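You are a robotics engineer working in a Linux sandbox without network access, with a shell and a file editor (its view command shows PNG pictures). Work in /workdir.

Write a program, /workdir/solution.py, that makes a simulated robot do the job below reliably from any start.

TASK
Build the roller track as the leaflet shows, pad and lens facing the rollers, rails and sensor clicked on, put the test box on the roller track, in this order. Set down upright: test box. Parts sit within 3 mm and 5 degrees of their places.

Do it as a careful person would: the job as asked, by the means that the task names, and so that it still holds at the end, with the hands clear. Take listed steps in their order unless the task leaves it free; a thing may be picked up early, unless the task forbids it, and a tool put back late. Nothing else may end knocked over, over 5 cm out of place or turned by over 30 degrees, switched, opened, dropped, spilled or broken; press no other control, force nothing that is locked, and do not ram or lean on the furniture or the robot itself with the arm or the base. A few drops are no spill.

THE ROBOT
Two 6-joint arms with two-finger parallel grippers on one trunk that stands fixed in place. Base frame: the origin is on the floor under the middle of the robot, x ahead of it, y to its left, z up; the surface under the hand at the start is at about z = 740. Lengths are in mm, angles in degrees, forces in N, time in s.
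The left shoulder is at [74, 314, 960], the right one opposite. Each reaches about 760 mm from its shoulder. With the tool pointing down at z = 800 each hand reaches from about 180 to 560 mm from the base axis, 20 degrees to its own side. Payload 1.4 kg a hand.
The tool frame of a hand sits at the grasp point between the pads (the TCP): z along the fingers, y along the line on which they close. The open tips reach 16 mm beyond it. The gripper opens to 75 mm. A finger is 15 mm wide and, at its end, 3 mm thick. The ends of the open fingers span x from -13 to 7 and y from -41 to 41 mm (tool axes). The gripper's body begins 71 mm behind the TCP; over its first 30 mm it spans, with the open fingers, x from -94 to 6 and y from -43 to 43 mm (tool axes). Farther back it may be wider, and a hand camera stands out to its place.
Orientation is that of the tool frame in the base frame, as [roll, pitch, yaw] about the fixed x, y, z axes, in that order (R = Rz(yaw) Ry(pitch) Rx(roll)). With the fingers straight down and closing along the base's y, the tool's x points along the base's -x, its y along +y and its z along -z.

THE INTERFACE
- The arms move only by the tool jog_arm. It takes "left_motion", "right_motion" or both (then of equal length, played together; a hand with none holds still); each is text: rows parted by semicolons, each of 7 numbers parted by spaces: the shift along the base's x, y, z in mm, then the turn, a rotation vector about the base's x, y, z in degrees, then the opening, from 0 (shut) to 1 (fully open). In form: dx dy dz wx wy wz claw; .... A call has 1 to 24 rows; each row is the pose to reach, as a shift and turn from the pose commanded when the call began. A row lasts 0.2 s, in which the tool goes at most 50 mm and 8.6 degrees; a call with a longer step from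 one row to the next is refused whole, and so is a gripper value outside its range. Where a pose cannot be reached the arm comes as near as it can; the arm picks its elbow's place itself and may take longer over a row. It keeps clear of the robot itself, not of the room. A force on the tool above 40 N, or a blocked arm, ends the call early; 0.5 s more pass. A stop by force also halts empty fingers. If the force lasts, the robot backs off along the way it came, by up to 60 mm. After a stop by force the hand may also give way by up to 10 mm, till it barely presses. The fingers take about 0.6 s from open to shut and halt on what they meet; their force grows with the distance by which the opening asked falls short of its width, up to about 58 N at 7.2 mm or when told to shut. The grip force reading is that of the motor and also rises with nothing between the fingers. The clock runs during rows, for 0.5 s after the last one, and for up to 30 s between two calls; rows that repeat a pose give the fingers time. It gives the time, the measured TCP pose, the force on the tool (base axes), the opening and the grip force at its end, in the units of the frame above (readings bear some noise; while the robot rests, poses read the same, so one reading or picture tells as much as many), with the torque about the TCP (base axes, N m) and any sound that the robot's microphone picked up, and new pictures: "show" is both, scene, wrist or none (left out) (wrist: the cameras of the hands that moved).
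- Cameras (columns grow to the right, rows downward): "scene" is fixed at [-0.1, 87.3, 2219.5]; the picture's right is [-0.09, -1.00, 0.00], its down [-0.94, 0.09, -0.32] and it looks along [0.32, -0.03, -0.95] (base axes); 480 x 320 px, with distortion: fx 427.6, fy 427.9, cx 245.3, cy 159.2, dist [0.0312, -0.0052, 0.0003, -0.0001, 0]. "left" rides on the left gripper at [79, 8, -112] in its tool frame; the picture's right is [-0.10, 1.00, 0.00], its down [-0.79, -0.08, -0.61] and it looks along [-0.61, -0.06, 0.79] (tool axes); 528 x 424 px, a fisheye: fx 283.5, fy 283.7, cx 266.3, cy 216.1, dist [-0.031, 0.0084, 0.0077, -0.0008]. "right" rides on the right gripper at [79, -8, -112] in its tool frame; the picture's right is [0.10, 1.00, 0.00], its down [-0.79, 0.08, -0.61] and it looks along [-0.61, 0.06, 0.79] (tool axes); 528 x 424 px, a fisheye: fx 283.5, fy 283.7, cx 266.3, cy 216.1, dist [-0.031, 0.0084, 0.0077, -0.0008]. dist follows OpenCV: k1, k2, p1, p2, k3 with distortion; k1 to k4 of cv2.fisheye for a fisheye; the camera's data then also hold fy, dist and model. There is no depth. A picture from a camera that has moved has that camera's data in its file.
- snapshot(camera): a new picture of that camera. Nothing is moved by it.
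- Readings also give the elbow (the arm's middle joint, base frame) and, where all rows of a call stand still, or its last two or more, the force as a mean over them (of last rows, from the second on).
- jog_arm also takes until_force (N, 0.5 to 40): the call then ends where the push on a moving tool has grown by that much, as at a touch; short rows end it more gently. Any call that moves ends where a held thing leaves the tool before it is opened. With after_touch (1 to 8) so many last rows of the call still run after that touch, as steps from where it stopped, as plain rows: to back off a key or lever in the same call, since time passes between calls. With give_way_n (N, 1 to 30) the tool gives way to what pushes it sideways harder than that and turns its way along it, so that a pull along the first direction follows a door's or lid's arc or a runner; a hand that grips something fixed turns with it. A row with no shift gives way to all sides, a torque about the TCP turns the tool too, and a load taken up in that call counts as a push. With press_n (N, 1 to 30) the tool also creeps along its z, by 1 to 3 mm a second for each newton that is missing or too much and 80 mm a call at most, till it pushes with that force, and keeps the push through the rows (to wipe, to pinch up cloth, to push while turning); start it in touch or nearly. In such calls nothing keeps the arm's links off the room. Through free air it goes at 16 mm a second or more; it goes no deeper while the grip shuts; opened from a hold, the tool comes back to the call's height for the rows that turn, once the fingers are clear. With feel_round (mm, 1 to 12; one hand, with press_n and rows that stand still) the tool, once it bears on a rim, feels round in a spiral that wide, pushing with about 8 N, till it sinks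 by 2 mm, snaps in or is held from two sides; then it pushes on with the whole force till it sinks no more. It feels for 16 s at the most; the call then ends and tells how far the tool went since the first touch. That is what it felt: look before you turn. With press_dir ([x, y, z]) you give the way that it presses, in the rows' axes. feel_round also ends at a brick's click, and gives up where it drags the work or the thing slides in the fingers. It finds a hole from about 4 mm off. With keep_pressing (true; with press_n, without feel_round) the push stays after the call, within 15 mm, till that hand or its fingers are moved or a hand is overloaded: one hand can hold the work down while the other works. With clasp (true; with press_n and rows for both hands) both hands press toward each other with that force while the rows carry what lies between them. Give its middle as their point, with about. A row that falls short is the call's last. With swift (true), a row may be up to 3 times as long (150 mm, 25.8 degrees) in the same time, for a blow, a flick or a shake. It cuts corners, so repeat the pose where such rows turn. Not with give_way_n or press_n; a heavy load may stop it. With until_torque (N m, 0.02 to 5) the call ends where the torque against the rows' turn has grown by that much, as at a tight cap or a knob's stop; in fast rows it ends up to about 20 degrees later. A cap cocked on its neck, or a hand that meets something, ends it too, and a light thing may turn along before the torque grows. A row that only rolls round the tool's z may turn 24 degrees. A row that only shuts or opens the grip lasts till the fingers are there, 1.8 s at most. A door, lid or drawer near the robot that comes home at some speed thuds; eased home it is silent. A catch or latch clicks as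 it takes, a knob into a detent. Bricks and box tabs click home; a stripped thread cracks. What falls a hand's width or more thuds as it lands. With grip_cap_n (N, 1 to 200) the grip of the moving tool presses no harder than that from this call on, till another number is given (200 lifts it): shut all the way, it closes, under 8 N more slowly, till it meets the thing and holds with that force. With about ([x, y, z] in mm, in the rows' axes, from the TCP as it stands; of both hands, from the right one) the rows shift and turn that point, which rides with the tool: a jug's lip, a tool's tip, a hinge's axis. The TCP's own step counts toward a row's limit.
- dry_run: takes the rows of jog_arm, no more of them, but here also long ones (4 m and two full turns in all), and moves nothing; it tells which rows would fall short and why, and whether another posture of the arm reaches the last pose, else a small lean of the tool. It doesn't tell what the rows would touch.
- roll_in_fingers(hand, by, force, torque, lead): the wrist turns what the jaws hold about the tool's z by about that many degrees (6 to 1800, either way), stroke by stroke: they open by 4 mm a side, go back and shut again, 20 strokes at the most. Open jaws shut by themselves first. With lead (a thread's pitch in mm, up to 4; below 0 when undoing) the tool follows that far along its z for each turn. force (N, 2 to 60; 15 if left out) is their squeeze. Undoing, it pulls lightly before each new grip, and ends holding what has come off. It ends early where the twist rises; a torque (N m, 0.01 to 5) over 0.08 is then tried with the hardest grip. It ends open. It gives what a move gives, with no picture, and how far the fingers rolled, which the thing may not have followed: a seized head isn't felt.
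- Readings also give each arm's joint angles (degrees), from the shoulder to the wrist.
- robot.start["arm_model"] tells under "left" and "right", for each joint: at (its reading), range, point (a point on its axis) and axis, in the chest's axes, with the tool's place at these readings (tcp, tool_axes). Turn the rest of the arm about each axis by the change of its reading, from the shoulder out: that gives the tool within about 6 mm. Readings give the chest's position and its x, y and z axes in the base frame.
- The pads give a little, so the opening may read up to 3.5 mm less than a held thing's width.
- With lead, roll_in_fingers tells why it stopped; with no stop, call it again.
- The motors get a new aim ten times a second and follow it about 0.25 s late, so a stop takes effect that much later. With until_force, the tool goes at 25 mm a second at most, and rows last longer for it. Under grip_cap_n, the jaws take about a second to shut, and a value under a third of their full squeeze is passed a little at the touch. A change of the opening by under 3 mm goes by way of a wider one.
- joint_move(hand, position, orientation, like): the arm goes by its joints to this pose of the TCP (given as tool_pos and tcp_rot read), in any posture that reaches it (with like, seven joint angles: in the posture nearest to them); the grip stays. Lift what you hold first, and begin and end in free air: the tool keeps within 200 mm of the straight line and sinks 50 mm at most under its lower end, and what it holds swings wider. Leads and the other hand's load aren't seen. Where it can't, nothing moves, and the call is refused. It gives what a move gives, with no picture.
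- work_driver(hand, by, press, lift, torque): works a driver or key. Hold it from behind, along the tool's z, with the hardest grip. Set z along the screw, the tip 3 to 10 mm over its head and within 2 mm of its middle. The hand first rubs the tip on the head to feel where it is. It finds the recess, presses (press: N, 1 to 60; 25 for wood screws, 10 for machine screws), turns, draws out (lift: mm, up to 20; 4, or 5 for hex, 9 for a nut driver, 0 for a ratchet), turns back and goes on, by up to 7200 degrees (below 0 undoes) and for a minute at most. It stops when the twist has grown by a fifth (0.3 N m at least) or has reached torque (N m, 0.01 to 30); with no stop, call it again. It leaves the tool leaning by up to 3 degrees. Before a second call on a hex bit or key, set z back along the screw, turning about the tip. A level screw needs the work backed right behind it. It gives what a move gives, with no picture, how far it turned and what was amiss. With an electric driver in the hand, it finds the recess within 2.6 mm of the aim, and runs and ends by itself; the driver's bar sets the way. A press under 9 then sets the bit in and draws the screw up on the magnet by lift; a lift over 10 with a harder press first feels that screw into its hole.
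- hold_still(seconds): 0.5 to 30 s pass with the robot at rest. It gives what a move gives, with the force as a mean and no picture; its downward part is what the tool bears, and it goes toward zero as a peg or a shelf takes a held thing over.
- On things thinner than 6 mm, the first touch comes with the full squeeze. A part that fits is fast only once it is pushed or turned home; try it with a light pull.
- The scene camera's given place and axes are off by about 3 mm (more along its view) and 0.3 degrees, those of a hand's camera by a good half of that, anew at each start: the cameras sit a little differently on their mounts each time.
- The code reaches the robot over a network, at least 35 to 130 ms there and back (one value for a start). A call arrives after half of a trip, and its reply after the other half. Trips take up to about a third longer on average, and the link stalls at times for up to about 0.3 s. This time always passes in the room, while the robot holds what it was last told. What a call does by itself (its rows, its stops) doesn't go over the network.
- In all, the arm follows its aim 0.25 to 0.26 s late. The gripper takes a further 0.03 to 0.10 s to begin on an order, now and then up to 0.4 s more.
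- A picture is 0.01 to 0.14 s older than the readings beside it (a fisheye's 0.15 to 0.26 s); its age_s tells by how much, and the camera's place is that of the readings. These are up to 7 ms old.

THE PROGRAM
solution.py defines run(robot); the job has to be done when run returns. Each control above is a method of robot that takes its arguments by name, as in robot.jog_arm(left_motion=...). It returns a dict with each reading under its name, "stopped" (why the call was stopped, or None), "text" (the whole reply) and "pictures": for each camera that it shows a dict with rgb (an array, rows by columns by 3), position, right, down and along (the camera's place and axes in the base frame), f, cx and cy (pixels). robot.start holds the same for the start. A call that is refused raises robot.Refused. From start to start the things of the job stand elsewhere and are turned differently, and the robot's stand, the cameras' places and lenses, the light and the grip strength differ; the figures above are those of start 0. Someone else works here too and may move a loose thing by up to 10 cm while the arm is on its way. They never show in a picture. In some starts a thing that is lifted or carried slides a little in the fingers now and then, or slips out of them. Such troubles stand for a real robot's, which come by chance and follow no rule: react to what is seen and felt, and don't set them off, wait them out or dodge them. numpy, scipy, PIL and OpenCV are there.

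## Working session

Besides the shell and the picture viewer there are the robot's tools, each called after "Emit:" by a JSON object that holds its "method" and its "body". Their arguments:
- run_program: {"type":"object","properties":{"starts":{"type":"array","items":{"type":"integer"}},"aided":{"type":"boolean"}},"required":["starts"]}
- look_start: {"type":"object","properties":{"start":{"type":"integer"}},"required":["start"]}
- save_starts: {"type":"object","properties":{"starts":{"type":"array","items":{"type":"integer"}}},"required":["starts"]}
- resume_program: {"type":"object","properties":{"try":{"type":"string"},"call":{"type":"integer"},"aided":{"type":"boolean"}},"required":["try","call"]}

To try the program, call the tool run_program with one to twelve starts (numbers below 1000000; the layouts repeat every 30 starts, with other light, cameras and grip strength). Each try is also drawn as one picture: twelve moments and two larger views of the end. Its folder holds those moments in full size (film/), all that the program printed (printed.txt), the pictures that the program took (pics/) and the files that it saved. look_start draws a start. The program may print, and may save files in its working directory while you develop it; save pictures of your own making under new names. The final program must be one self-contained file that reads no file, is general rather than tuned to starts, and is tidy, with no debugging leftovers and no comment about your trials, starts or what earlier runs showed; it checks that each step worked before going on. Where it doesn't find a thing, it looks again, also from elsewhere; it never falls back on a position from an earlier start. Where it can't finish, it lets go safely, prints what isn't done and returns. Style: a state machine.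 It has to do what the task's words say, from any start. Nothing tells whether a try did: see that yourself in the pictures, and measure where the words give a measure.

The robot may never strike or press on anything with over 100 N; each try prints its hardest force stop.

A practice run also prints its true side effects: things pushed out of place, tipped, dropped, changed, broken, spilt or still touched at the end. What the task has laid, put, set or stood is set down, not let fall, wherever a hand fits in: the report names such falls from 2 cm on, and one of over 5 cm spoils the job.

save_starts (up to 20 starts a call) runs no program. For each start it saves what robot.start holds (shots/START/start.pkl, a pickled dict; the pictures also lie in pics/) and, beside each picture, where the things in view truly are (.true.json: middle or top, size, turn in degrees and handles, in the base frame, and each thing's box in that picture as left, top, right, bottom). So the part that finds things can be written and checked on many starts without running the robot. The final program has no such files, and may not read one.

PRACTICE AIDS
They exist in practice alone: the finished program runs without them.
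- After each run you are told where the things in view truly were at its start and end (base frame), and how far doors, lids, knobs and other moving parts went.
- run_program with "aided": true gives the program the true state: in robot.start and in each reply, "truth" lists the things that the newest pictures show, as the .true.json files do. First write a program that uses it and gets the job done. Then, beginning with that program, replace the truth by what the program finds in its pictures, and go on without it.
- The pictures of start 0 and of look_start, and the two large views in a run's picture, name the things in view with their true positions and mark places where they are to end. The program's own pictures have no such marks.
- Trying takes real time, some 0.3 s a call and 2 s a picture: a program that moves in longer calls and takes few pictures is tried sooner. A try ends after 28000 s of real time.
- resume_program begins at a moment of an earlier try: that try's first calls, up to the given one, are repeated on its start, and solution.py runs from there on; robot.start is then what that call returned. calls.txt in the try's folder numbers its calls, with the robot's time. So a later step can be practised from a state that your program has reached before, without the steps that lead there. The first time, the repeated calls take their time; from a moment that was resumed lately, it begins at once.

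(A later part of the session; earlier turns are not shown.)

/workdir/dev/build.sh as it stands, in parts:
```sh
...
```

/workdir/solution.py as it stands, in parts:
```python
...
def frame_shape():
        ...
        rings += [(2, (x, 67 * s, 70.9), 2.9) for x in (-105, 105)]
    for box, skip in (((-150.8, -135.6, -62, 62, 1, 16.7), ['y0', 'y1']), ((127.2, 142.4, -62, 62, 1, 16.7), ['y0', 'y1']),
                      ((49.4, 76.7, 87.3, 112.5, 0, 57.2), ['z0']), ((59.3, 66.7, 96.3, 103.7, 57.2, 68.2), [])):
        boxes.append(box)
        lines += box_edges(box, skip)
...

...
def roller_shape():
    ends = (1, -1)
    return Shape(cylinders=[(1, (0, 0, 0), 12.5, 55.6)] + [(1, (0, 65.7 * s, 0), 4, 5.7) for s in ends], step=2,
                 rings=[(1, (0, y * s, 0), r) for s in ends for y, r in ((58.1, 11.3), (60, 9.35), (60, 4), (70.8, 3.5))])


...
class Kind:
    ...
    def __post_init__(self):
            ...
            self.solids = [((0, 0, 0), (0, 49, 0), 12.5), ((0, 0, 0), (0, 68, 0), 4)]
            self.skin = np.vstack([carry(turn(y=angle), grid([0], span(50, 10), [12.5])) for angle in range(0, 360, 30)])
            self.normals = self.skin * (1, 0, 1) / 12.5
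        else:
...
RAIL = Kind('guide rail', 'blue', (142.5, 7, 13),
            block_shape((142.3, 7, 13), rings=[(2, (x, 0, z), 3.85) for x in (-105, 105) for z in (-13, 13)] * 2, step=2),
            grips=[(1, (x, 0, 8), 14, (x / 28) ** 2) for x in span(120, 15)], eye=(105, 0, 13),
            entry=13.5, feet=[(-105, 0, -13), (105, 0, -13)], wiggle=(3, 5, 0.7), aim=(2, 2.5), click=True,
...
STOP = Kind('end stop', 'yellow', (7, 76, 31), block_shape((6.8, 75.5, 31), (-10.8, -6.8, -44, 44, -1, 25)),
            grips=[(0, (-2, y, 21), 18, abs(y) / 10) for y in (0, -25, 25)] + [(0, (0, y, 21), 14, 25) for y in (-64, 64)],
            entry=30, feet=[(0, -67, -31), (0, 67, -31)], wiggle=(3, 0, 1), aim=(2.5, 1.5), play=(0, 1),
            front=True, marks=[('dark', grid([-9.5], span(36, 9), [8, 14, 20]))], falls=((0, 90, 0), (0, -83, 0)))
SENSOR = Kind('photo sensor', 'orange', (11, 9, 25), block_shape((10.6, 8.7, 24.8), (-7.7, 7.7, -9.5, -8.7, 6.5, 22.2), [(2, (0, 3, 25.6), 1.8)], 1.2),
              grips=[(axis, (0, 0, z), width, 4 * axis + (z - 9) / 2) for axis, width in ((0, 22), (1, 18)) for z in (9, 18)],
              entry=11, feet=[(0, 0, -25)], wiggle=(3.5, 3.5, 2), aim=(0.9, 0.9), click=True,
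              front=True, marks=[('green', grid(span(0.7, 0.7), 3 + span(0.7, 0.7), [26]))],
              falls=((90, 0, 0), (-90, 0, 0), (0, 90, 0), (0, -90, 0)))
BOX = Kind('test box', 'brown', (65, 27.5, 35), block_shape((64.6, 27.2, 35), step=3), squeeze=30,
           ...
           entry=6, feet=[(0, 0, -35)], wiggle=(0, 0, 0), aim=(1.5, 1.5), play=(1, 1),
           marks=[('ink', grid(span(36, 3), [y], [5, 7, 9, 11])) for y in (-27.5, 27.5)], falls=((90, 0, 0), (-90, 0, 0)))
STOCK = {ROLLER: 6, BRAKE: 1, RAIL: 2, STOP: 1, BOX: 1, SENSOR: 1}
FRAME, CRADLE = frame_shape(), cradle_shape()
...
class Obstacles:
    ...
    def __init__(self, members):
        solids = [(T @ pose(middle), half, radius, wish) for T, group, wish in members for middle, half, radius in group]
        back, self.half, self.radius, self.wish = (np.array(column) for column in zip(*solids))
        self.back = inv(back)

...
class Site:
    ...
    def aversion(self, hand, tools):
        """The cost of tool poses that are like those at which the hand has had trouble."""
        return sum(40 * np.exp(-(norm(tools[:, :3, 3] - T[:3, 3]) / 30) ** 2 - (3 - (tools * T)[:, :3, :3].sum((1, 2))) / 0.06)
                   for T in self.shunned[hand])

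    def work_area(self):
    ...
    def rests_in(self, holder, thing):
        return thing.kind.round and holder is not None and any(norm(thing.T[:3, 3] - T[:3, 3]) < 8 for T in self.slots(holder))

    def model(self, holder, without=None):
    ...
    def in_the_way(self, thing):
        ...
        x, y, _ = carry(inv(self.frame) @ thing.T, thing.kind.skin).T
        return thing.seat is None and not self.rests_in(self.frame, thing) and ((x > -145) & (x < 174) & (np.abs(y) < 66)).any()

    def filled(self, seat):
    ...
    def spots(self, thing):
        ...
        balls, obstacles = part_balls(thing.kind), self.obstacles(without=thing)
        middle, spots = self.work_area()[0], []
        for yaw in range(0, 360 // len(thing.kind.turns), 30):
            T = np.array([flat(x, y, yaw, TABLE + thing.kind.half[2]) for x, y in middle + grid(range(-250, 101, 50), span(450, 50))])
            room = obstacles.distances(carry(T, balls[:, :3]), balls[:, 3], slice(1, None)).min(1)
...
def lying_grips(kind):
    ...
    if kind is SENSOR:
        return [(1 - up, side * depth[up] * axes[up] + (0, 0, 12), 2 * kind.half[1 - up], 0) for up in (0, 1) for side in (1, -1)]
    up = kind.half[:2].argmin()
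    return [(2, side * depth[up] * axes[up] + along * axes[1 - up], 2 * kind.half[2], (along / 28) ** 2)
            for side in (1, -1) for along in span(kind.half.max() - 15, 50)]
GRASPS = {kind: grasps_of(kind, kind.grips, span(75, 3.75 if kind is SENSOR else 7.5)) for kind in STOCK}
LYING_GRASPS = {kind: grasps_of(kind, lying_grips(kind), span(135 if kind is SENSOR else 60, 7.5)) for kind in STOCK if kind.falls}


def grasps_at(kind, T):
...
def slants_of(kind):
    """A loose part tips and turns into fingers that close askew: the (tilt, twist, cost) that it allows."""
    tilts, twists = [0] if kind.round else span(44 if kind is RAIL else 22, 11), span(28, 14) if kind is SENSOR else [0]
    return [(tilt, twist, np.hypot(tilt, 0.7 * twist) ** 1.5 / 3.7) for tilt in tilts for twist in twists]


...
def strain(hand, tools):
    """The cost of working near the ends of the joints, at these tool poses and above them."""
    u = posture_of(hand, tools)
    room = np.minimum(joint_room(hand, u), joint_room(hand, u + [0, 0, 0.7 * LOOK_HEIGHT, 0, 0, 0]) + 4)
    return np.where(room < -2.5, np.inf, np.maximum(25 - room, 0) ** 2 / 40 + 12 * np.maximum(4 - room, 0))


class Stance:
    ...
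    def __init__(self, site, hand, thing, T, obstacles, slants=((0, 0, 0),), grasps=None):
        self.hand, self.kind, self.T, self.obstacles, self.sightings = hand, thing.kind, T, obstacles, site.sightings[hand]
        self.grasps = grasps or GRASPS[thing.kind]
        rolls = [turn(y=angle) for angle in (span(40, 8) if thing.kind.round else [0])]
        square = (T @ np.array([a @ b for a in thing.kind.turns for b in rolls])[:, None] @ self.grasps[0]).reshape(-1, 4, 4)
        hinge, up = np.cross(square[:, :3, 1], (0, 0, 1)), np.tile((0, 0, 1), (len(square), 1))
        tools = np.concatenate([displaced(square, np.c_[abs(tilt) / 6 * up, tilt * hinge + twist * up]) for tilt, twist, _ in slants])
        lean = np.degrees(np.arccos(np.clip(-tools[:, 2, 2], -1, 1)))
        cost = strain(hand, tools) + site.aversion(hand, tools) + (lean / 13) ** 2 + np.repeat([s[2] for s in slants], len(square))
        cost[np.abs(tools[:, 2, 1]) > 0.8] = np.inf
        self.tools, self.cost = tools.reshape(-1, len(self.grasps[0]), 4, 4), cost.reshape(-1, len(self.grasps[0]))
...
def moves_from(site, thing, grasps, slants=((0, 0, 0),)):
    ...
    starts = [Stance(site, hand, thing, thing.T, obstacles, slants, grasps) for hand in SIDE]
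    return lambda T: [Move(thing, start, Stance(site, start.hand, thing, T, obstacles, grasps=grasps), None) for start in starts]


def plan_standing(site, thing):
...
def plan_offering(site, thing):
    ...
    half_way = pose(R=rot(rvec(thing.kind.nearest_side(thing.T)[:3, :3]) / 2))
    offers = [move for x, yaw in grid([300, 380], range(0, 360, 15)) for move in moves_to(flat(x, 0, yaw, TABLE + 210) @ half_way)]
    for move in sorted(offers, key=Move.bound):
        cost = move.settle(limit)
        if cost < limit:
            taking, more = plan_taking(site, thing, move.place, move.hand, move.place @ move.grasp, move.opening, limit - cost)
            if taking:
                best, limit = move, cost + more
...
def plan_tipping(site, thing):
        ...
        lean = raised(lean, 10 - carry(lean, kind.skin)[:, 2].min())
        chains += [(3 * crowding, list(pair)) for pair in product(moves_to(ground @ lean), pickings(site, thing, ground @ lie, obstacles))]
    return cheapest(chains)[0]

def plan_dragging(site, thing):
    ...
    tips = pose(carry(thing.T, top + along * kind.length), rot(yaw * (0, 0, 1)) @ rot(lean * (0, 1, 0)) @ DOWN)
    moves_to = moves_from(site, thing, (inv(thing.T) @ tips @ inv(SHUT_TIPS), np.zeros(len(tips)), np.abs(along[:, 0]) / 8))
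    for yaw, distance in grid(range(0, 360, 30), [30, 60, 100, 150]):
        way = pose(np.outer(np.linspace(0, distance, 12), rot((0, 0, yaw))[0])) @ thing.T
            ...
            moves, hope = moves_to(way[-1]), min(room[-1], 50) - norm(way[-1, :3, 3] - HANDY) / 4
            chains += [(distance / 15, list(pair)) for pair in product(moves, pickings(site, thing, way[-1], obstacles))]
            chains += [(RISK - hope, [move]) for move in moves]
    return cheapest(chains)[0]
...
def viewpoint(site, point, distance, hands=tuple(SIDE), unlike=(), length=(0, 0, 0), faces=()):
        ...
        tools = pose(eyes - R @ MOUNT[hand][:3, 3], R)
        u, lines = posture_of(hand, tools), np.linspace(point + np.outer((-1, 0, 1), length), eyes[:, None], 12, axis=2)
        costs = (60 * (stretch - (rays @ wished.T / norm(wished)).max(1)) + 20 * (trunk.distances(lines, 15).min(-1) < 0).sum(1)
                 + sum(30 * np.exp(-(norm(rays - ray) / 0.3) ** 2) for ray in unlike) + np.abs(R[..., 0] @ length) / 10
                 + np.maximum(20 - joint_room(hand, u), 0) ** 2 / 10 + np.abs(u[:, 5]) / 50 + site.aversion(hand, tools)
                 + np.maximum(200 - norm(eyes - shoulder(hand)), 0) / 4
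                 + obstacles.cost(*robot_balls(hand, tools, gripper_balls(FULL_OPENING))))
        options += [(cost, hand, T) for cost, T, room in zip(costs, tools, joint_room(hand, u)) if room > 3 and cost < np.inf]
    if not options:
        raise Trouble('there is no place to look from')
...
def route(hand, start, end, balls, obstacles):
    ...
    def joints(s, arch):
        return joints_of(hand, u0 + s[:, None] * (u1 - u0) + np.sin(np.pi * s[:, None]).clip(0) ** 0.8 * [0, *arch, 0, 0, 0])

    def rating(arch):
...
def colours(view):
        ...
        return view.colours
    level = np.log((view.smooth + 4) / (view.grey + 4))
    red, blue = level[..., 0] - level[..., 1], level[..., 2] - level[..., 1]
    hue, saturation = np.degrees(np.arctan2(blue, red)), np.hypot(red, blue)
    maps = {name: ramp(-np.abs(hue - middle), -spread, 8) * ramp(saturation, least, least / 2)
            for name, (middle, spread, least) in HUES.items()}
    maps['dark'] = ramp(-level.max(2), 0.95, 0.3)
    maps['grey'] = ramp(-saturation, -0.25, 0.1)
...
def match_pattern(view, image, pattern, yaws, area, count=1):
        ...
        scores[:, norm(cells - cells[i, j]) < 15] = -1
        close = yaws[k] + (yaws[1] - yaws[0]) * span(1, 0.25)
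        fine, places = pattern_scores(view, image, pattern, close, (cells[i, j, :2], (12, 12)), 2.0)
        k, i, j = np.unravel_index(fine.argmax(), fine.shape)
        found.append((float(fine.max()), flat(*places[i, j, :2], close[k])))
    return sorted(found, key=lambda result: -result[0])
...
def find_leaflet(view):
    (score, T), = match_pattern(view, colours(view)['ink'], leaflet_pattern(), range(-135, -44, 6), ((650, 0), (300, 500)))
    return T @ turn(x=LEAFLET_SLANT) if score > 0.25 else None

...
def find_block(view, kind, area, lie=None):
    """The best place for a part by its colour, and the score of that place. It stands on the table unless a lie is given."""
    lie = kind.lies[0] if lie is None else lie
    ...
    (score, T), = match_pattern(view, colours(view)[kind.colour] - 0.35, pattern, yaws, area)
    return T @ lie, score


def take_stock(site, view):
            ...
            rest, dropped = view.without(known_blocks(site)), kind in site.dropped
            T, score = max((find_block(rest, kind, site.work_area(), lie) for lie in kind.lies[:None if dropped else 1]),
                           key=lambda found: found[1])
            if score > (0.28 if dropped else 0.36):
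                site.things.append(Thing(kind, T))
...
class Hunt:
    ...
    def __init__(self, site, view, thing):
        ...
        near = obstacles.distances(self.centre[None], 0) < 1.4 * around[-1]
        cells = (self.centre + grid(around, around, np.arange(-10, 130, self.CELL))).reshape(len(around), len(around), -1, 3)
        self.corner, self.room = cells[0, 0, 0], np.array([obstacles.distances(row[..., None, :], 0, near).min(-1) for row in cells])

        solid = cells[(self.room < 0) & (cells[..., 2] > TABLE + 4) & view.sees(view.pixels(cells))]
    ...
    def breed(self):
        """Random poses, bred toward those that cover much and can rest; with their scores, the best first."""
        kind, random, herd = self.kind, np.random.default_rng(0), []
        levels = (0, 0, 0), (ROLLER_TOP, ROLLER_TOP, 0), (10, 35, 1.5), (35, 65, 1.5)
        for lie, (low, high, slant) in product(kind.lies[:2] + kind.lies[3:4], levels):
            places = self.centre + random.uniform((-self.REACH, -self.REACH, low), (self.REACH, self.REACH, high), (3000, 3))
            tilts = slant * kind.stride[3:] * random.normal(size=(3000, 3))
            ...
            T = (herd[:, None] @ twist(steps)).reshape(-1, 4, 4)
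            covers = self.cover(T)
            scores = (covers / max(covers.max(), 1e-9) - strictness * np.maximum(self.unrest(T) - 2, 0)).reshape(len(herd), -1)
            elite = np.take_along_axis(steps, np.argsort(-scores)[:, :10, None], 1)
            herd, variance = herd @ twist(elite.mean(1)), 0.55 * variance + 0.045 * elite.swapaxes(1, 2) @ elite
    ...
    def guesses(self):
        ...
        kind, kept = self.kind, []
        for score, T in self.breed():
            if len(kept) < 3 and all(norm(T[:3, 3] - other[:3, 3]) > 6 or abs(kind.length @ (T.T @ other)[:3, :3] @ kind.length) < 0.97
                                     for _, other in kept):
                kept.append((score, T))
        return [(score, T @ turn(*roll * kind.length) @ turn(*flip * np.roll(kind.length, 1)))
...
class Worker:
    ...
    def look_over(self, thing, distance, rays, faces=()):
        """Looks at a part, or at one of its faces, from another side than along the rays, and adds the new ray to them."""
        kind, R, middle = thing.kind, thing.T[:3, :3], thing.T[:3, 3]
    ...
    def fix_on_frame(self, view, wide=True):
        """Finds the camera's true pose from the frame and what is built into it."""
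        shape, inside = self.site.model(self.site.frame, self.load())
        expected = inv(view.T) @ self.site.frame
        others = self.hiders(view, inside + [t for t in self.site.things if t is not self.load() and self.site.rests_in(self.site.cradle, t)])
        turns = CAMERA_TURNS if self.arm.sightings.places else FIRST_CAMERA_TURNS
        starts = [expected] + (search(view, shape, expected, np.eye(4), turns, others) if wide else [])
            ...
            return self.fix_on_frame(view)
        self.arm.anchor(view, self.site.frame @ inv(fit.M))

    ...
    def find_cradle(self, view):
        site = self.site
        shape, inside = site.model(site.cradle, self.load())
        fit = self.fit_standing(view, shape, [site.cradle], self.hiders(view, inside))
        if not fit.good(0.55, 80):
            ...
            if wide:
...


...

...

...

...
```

```bash
cd /workdir/dev; cat ed.py; cat > /tmp/e.py <<'E'
from ed import edit
edit('p2',
("""    for box, skip in (((-150.8, -135.6, -62, 62, 1, 16.7), ['y0', 'y1']), ((127.2, 142.4, -62, 62, 1, 16.7), ['y0', 'y1']),
                      ((49.4, 76.7, 87.3, 112.5, 0, 57.2), ['z0']), ((59.3, 66.7, 96.3, 103.7, 57.2, 68.2), [])):
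""","""    crossbars = [((x - 7.6, x + 7.6, -62, 62, 1, 16.7), ['y0', 'y1']) for x in (-143.2, 134.8)]
    post, peg = ((49.4, 76.7, 87.3, 112.5, 0, 57.2), ['z0']), ((59.3, 66.7, 96.3, 103.7, 57.2, 68.2), [])
    for box, skip in crossbars + [post, peg]:
"""),
("""    ends = (1, -1)
    return Shape(cylinders=[(1, (0, 0, 0), 12.5, 55.6)] + [(1, (0, 65.7 * s, 0), 4, 5.7) for s in ends], step=2,
                 rings=[(1, (0, y * s, 0), r) for s in ends for y, r in ((58.1, 11.3), (60, 9.35), (60, 4), (70.8, 3.5))])
""","""    ends, rings = (1, -1), ((58.1, 11.3), (60, 9.35), (60, 4), (70.8, 3.5))
    return Shape(cylinders=[(1, (0, 0, 0), 12.5, 55.6)] + [(1, (0, 65.7 * s, 0), 4, 5.7) for s in ends],
                 rings=[(1, (0, y * s, 0), radius) for s in ends for y, radius in rings], step=2)
"""),
("""            self.skin = np.vstack([carry(turn(y=angle), grid([0], span(50, 10), [12.5])) for angle in range(0, 360, 30)])
""","""            ridge = grid([0], span(50, 10), [12.5])
            self.skin = np.vstack([carry(turn(y=angle), ridge) for angle in range(0, 360, 30)])
"""),
("""            block_shape((142.3, 7, 13), rings=[(2, (x, 0, z), 3.85) for x in (-105, 105) for z in (-13, 13)] * 2, step=2),
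""","""            block_shape((142.3, 7, 13), step=2,
                        rings=[(2, (x, 0, z), 3.85) for x in (-105, 105) for z in (-13, 13)] * 2),
"""),
("""            grips=[(0, (-2, y, 21), 18, abs(y) / 10) for y in (0, -25, 25)] + [(0, (0, y, 21), 14, 25) for y in (-64, 64)],
""","""            grips=([(0, (-2, y, 21), 18, abs(y) / 10) for y in (0, -25, 25)]
                   + [(0, (0, y, 21), 14, 25) for y in (-64, 64)]),
"""),
("""SENSOR = Kind('photo sensor', 'orange', (11, 9, 25), block_shape((10.6, 8.7, 24.8), (-7.7, 7.7, -9.5, -8.7, 6.5, 22.2), [(2, (0, 3, 25.6), 1.8)], 1.2),
              grips=[(axis, (0, 0, z), width, 4 * axis + (z - 9) / 2) for axis, width in ((0, 22), (1, 18)) for z in (9, 18)],
""","""SENSOR = Kind('photo sensor', 'orange', (11, 9, 25),
              block_shape((10.6, 8.7, 24.8), (-7.7, 7.7, -9.5, -8.7, 6.5, 22.2), [(2, (0, 3, 25.6), 1.8)], 1.2),
              grips=[(axis, (0, 0, z), width, 4 * axis + (z - 9) / 2)
                     for axis, width in ((0, 22), (1, 18)) for z in (9, 18)],
"""),
("""for y in (-27.5, 27.5)], falls=((90, 0, 0), (-90, 0, 0)))""","""for y in (-27.5, 27.5)],
           falls=((90, 0, 0), (-90, 0, 0)))"""),
)
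edit('p5',
("""        solids = [(T @ pose(middle), half, radius, wish) for T, group, wish in members for middle, half, radius in group]
""","""        solids = [(T @ pose(middle), half, radius, wish)
                  for T, group, wish in members for middle, half, radius in group]
"""),
("""        return sum(40 * np.exp(-(norm(tools[:, :3, 3] - T[:3, 3]) / 30) ** 2 - (3 - (tools * T)[:, :3, :3].sum((1, 2))) / 0.06)
                   for T in self.shunned[hand])
""","""        def likeness(T):
            apart, turned = norm(tools[:, :3, 3] - T[:3, 3]), 3 - (tools * T)[:, :3, :3].sum((1, 2))
            return np.exp(-(apart / 30) ** 2 - turned / 0.06)

        return 40 * sum(map(likeness, self.shunned[hand]))
"""),
("""        return thing.kind.round and holder is not None and any(norm(thing.T[:3, 3] - T[:3, 3]) < 8 for T in self.slots(holder))
""","""        return (thing.kind.round and holder is not None
                and any(norm(thing.T[:3, 3] - T[:3, 3]) < 8 for T in self.slots(holder)))
"""),
("""        return thing.seat is None and not self.rests_in(self.frame, thing) and ((x > -145) & (x < 174) & (np.abs(y) < 66)).any()
""","""        between = (x > -145) & (x < 174) & (np.abs(y) < 66)
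        return thing.seat is None and not self.rests_in(self.frame, thing) and between.any()
"""),
("""        middle, spots = self.work_area()[0], []
""","""        places, spots = self.work_area()[0] + grid(range(-250, 101, 50), span(450, 50)), []
"""),
("""for x, y in middle + grid(range(-250, 101, 50), span(450, 50))])""","""for x, y in places])"""),
("""        return [(1 - up, side * depth[up] * axes[up] + (0, 0, 12), 2 * kind.half[1 - up], 0) for up in (0, 1) for side in (1, -1)]
""","""        return [(1 - up, side * depth[up] * axes[up] + (0, 0, 12), 2 * kind.half[1 - up], 0)
                for up in (0, 1) for side in (1, -1)]
"""),
("""LYING_GRASPS = {kind: grasps_of(kind, lying_grips(kind), span(135 if kind is SENSOR else 60, 7.5)) for kind in STOCK if kind.falls}
""","""LYING_GRASPS = {kind: grasps_of(kind, lying_grips(kind), span(135 if kind is SENSOR else 60, 7.5))
                for kind in STOCK if kind.falls}
"""),
("""the (tilt, twist, cost) that it allows.\"\"\"
    tilts, twists = [0] if kind.round else span(44 if kind is RAIL else 22, 11), span(28, 14) if kind is SENSOR else [0]
    return [(tilt, twist, np.hypot(tilt, 0.7 * twist) ** 1.5 / 3.7) for tilt in tilts for twist in twists]
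""","""the (tilt, yaw, cost) that it allows.\"\"\"
    tilts = [0] if kind.round else span(44 if kind is RAIL else 22, 11)
    yaws = span(28, 14) if kind is SENSOR else [0]
    return [(tilt, yaw, np.hypot(tilt, 0.7 * yaw) ** 1.5 / 3.7) for tilt in tilts for yaw in yaws]
"""),
("""        self.hand, self.kind, self.T, self.obstacles, self.sightings = hand, thing.kind, T, obstacles, site.sightings[hand]
        self.grasps = grasps or GRASPS[thing.kind]
""","""        self.hand, self.kind, self.T, self.obstacles = hand, thing.kind, T, obstacles
        self.sightings, self.grasps = site.sightings[hand], grasps or GRASPS[thing.kind]
"""),
("""        square = (T @ np.array([a @ b for a in thing.kind.turns for b in rolls])[:, None] @ self.grasps[0]).reshape(-1, 4, 4)
""","""        alike = T @ np.array([flip @ roll for flip in thing.kind.turns for roll in rolls])
        square = (alike[:, None] @ self.grasps[0]).reshape(-1, 4, 4)
"""),
("""        tools = np.concatenate([displaced(square, np.c_[abs(tilt) / 6 * up, tilt * hinge + twist * up]) for tilt, twist, _ in slants])
""","""        tools = np.concatenate([displaced(square, np.c_[abs(tilt) / 6 * up, tilt * hinge + yaw * up])
                                for tilt, yaw, _ in slants])
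"""),
("""        cost = strain(hand, tools) + site.aversion(hand, tools) + (lean / 13) ** 2 + np.repeat([s[2] for s in slants], len(square))
""","""        cost = (strain(hand, tools) + site.aversion(hand, tools) + (lean / 13) ** 2
                + np.repeat([slant[2] for slant in slants], len(square)))
"""),
("""    return lambda T: [Move(thing, start, Stance(site, start.hand, thing, T, obstacles, grasps=grasps), None) for start in starts]
""","""    return lambda T: [Move(thing, start, Stance(site, start.hand, thing, T, obstacles, grasps=grasps), None)
                      for start in starts]
"""),
("""    offers = [move for x, yaw in grid([300, 380], range(0, 360, 15)) for move in moves_to(flat(x, 0, yaw, TABLE + 210) @ half_way)]
""","""    offers = [move for x, yaw in grid([300, 380], range(0, 360, 15))
              for move in moves_to(flat(x, 0, yaw, TABLE + 210) @ half_way)]
"""),
("""            taking, more = plan_taking(site, thing, move.place, move.hand, move.place @ move.grasp, move.opening, limit - cost)
""","""            tool = move.place @ move.grasp
            taking, more = plan_taking(site, thing, move.place, move.hand, tool, move.opening, limit - cost)
"""),
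("""        chains += [(3 * crowding, list(pair)) for pair in product(moves_to(ground @ lean), pickings(site, thing, ground @ lie, obstacles))]
""","""        pairs = product(moves_to(ground @ lean), pickings(site, thing, ground @ lie, obstacles))
        chains += [(3 * crowding, list(pair)) for pair in pairs]
"""),
("""    moves_to = moves_from(site, thing, (inv(thing.T) @ tips @ inv(SHUT_TIPS), np.zeros(len(tips)), np.abs(along[:, 0]) / 8))
""","""    touches = inv(thing.T) @ tips @ inv(SHUT_TIPS), np.zeros(len(tips)), np.abs(along[:, 0]) / 8
    moves_to = moves_from(site, thing, touches)
"""),
("""            chains += [(distance / 15, list(pair)) for pair in product(moves, pickings(site, thing, way[-1], obstacles))]
""","""            pairs = product(moves, pickings(site, thing, way[-1], obstacles))
            chains += [(distance / 15, list(pair)) for pair in pairs]
"""),
("""        u, lines = posture_of(hand, tools), np.linspace(point + np.outer((-1, 0, 1), length), eyes[:, None], 12, axis=2)
        costs = (60 * (stretch - (rays @ wished.T / norm(wished)).max(1)) + 20 * (trunk.distances(lines, 15).min(-1) < 0).sum(1)
""","""        u = posture_of(hand, tools)
        room, lines = joint_room(hand, u), np.linspace(point + np.outer((-1, 0, 1), length), eyes[:, None], 12, axis=2)
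        costs = (60 * (stretch - (rays @ wished.T / norm(wished)).max(1))
                 + 20 * (trunk.distances(lines, 15).min(-1) < 0).sum(1)
"""),
("""np.maximum(20 - joint_room(hand, u), 0) ** 2 / 10""","""np.maximum(20 - room, 0) ** 2 / 10"""),
("""        options += [(cost, hand, T) for cost, T, room in zip(costs, tools, joint_room(hand, u)) if room > 3 and cost < np.inf]
""","""        options += [(costs[i], hand, tools[i]) for i in np.flatnonzero((room > 3) & (costs < np.inf))]
"""),
("""        return joints_of(hand, u0 + s[:, None] * (u1 - u0) + np.sin(np.pi * s[:, None]).clip(0) ** 0.8 * [0, *arch, 0, 0, 0])
""","""        bulge = np.sin(np.pi * s[:, None]).clip(0) ** 0.8 * [0, *arch, 0, 0, 0]
        return joints_of(hand, u0 + s[:, None] * (u1 - u0) + bulge)
"""),
)
edit('p6',
("""    level = np.log((view.smooth + 4) / (view.grey + 4))
    red, blue = level[..., 0] - level[..., 1], level[..., 2] - level[..., 1]
""","""    light = np.log((view.smooth + 4) / (view.grey + 4))
    red, blue = light[..., 0] - light[..., 1], light[..., 2] - light[..., 1]
"""),
("ramp(-level.max(2)","ramp(-light.max(2)"),
("""        close = yaws[k] + (yaws[1] - yaws[0]) * span(1, 0.25)
        fine, places = pattern_scores(view, image, pattern, close, (cells[i, j, :2], (12, 12)), 2.0)
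""","""        near = yaws[k] + (yaws[1] - yaws[0]) * span(1, 0.25)
        fine, places = pattern_scores(view, image, pattern, near, (cells[i, j, :2], (12, 12)), 2.0)
"""),
("close[k])))","near[k])))"),
("""    (score, T), = match_pattern(view, colours(view)['ink'], leaflet_pattern(), range(-135, -44, 6), ((650, 0), (300, 500)))
""","""    yaws, area = range(-135, -44, 6), ((650, 0), (300, 500))
    (score, T), = match_pattern(view, colours(view)['ink'], leaflet_pattern(), yaws, area)
"""),
("""The best place for a part by its colour, and the score of that place. It stands on the table unless a lie is given.""",
 """The score and the pose of the best place for a part by its colour. It stands unless a lie is given."""),
("    return T @ lie, score\n","    return score, T @ lie\n"),
("""            T, score = max((find_block(rest, kind, site.work_area(), lie) for lie in kind.lies[:None if dropped else 1]),
                           key=lambda found: found[1])
""","""            lies = kind.lies if dropped else kind.lies[:1]
            score, T = max((find_block(rest, kind, site.work_area(), lie) for lie in lies), key=lambda found: found[0])
"""),
("""        cells = (self.centre + grid(around, around, np.arange(-10, 130, self.CELL))).reshape(len(around), len(around), -1, 3)
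        self.corner, self.room = cells[0, 0, 0], np.array([obstacles.distances(row[..., None, :], 0, near).min(-1) for row in cells])
""","""        cells = self.centre + grid(around, around, np.arange(-10, 130, self.CELL))
        self.corner, cells = cells[0], cells.reshape(len(around), len(around), -1, 3)
        self.room = np.array([obstacles.distances(row[..., None, :], 0, near).min(-1) for row in cells])
"""),
("""        kind, random, herd = self.kind, np.random.default_rng(0), []
""","""        kind, reach, random, herd = self.kind, self.REACH, np.random.default_rng(0), []
"""),
("random.uniform((-self.REACH, -self.REACH, low), (self.REACH, self.REACH, high), (3000, 3))","random.uniform((-reach, -reach, low), (reach, reach, high), (3000, 3))"),
("""            covers = self.cover(T)
            scores = (covers / max(covers.max(), 1e-9) - strictness * np.maximum(self.unrest(T) - 2, 0)).reshape(len(herd), -1)
""","""            covers, unrest = self.cover(T), np.maximum(self.unrest(T) - 2, 0)
            scores = (covers / max(covers.max(), 1e-9) - strictness * unrest).reshape(len(herd), -1)
"""),
("""        for score, T in self.breed():
            if len(kept) < 3 and all(norm(T[:3, 3] - other[:3, 3]) > 6 or abs(kind.length @ (T.T @ other)[:3, :3] @ kind.length) < 0.97
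                                     for _, other in kept):
""","""
        def differ(A, B):
            return norm(A[:3, 3] - B[:3, 3]) > 6 or abs(kind.length @ (A.T @ B)[:3, :3] @ kind.length) < 0.97

        for score, T in self.breed():
            if len(kept) < 3 and all(differ(T, other) for _, other in kept):
"""),
)
edit('p7',
("""Looks at a part, or at one of its faces, from another side than along the rays, and adds the new ray to them.""",
 """Looks at a part or one of its faces from another side than along the rays, and adds the new ray to them."""),
("""        shape, inside = self.site.model(self.site.frame, self.load())
        expected = inv(view.T) @ self.site.frame
        others = self.hiders(view, inside + [t for t in self.site.things if t is not self.load() and self.site.rests_in(self.site.cradle, t)])
""","""        site = self.site
        shape, inside = site.model(site.frame, self.load())
        stored = [thing for thing in site.things if thing is not self.load() and site.rests_in(site.cradle, thing)]
        expected, others = inv(view.T) @ site.frame, self.hiders(view, inside + stored)
"""),
("self.arm.anchor(view, self.site.frame @ inv(fit.M))","self.arm.anchor(view, site.frame @ inv(fit.M))"),
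("""            T, score = self.find_by_colour(view, thing)
            log('   colour', round(score, 2), difference""","""            _, T = self.find_by_colour(view, thing)
            log('   colour', round(_, 2), difference"""),
("""        if not (fit.good(0.55, 20) and colour_share(view, kind, view.T @ fit.M, others) > 0.45 and (wide or close(T, thing.T, 7, 4))):
""","""        seen = fit.good(0.55, 20) and colour_share(view, kind, view.T @ fit.M, others) > 0.45
        if not (seen and (wide or close(T, thing.T, 7, 4))):
"""),
("""            if thing is not self.move.thing and site.on_table(thing) and upright(thing.T) and norm(thing.T[:2, 3] - view.T[:2, 3]) < 330:
                T, score = self.find_by_colour(view, thing)
""","""            near = norm(thing.T[:2, 3] - view.T[:2, 3]) < 330
            if near and thing is not self.move.thing and site.on_table(thing) and upright(thing.T):
                score, T = self.find_by_colour(view, thing)
"""),
)
edit('p8',
("""(100, 200), (-220, -250), (-220, 250), (-140, -500), (-140, 500)]""","""(100, 200),
            (-220, -250), (-220, 250), (-140, -500), (-140, 500)]     # where the hands seek, from the table's middle"""),
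("""    survey -> choose -> approach -> grasp -> bring -> align -> find_seat -> push_home -> release -> verify
    -> choose ... -> review -> finish. Trouble in any state leads to recover.
""","""    The whole:      survey -> choose (-> inspect) -> one move -> choose ... -> review
    One move:       approach -> grasp -> bring -> align -> seating -> release (-> press_home) -> verify -> judge
    Seating:        push_home, or find_pins or find_post -> click_home, or set_down for a part that is put by
    A fallen part:  grasp -> offer -> reach_over -> approach -> grasp -> take_over -> bring, or approach -> drag
    On trouble:     recover -> bring, look_again or survey; in the end let_go -> finish
"""),
("""        for thing in loose:
            if thing.kind is not kind and site.in_the_way(thing):
                return plan_move(site, [thing]) or plan_dragging(site, thing)
            move = thing.kind is not kind is RAIL and len(seats) == 2 and gets_hemmed_in(site, thing) and plan_move(site, [thing])
""","""        rails_begin = kind is RAIL and len(seats) == STOCK[RAIL]
        for thing in (thing for thing in loose if thing.kind is not kind):
            if site.in_the_way(thing):
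                return plan_move(site, [thing]) or plan_dragging(site, thing)
            move = rails_begin and gets_hemmed_in(site, thing) and plan_move(site, [thing])
"""),
("""The planned grasp does not suit after all. That counts as a small trouble, so that it cannot go on for ever.""",
 """The planned grasp does not suit after all. That counts as a small trouble, so it cannot go on for ever."""),
("""        self.check_grip(3 + 25 * abs(planned[2, 1]))    # a part that is gripped askew may tip into the fingers only as it is lifted
""","""        self.check_grip(3 + 25 * abs(planned[2, 1]))    # a part gripped askew may come square only as it is lifted
"""),
("""        placed = height < 4 and abs(off[5]) < 4 and norm(off[:2]) < 4.5 and norm(off[:2] * kind.play) < 2.4 + 0.3 * thing.misses
""","""        placed = (height < 4 and abs(off[5]) < 4 and norm(off[:2]) < 4.5
                  and norm(off[:2] * kind.play) < 2.0 + 0.3 * thing.misses)
"""),
("""            if placed and kind is RAIL and RAIL in self.site.dropped:    # upside down, it looks the same but does not click
                thing.T = thing.T @ turn(x=180)
""","""            if placed and kind is RAIL and RAIL in self.site.dropped:
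                thing.T = thing.T @ turn(x=180)     # upside down, a rail looks the same but does not click
"""),
("""            return self.judge if self.move and self.move.thing is thing and close(self.move.rest, thing.T, 25, 25) else self.choose
""","""            arrived = self.move and self.move.thing is thing and close(self.move.rest, thing.T, 25, 25)
            return self.judge if arrived else self.choose
"""),
)
E
PYTHONPATH=.:$PYTHONPATH python3 /tmp/e.py; grep -n "find_block\|find_by_colour" src/*.py *.py | cut -c1-150; ./build.sh final; python3 lint.py; awk 'length>120 {print FILENAME": "FNR": "$0}' ../solution.py
```

```text
def edit(p,*pairs):
    p='/workdir/dev/'+p if p.endswith('.py') else __import__('glob').glob(f'/workdir/dev/src/{p}_*.py')[0]
    s=open(p).read()
    for pair in pairs:
        if len(pair)==2:
            a,b=pair; assert s.count(a)>=1,(p,a); s=s.replace(a,b)
        else:
            a,z,b=pair; i=s.index(a); j=s.index(z,i+1) if z else len(s); s=s[:i]+b+s[j:]
    open(p,'w').write(s)
src/p6_survey.py:188:def find_block(view, kind, area, lie=None):
src/p6_survey.py:215:            score, T = max((find_block(rest, kind, site.work_area(), lie) for lie in lies), key=lambda found: found[0])
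src/p7_worker.py:114:    def find_by_colour(self, view, thing):
src/p7_worker.py:115:        return find_block(view.without(known_blocks(self.site, thing)), thing.kind, (thing.T[:2, 3], (120, 120)))
src/p7_worker.py:121:            _, T = self.find_by_colour(view, thing)
src/p7_worker.py:238:                score, T = self.find_by_colour(view, thing)
tsurvey.py:22:        for sc,T in find_blocks(v,m,k,n):
2512 ../solution.py
unused local pattern_scores spectrum
undefined set()
```

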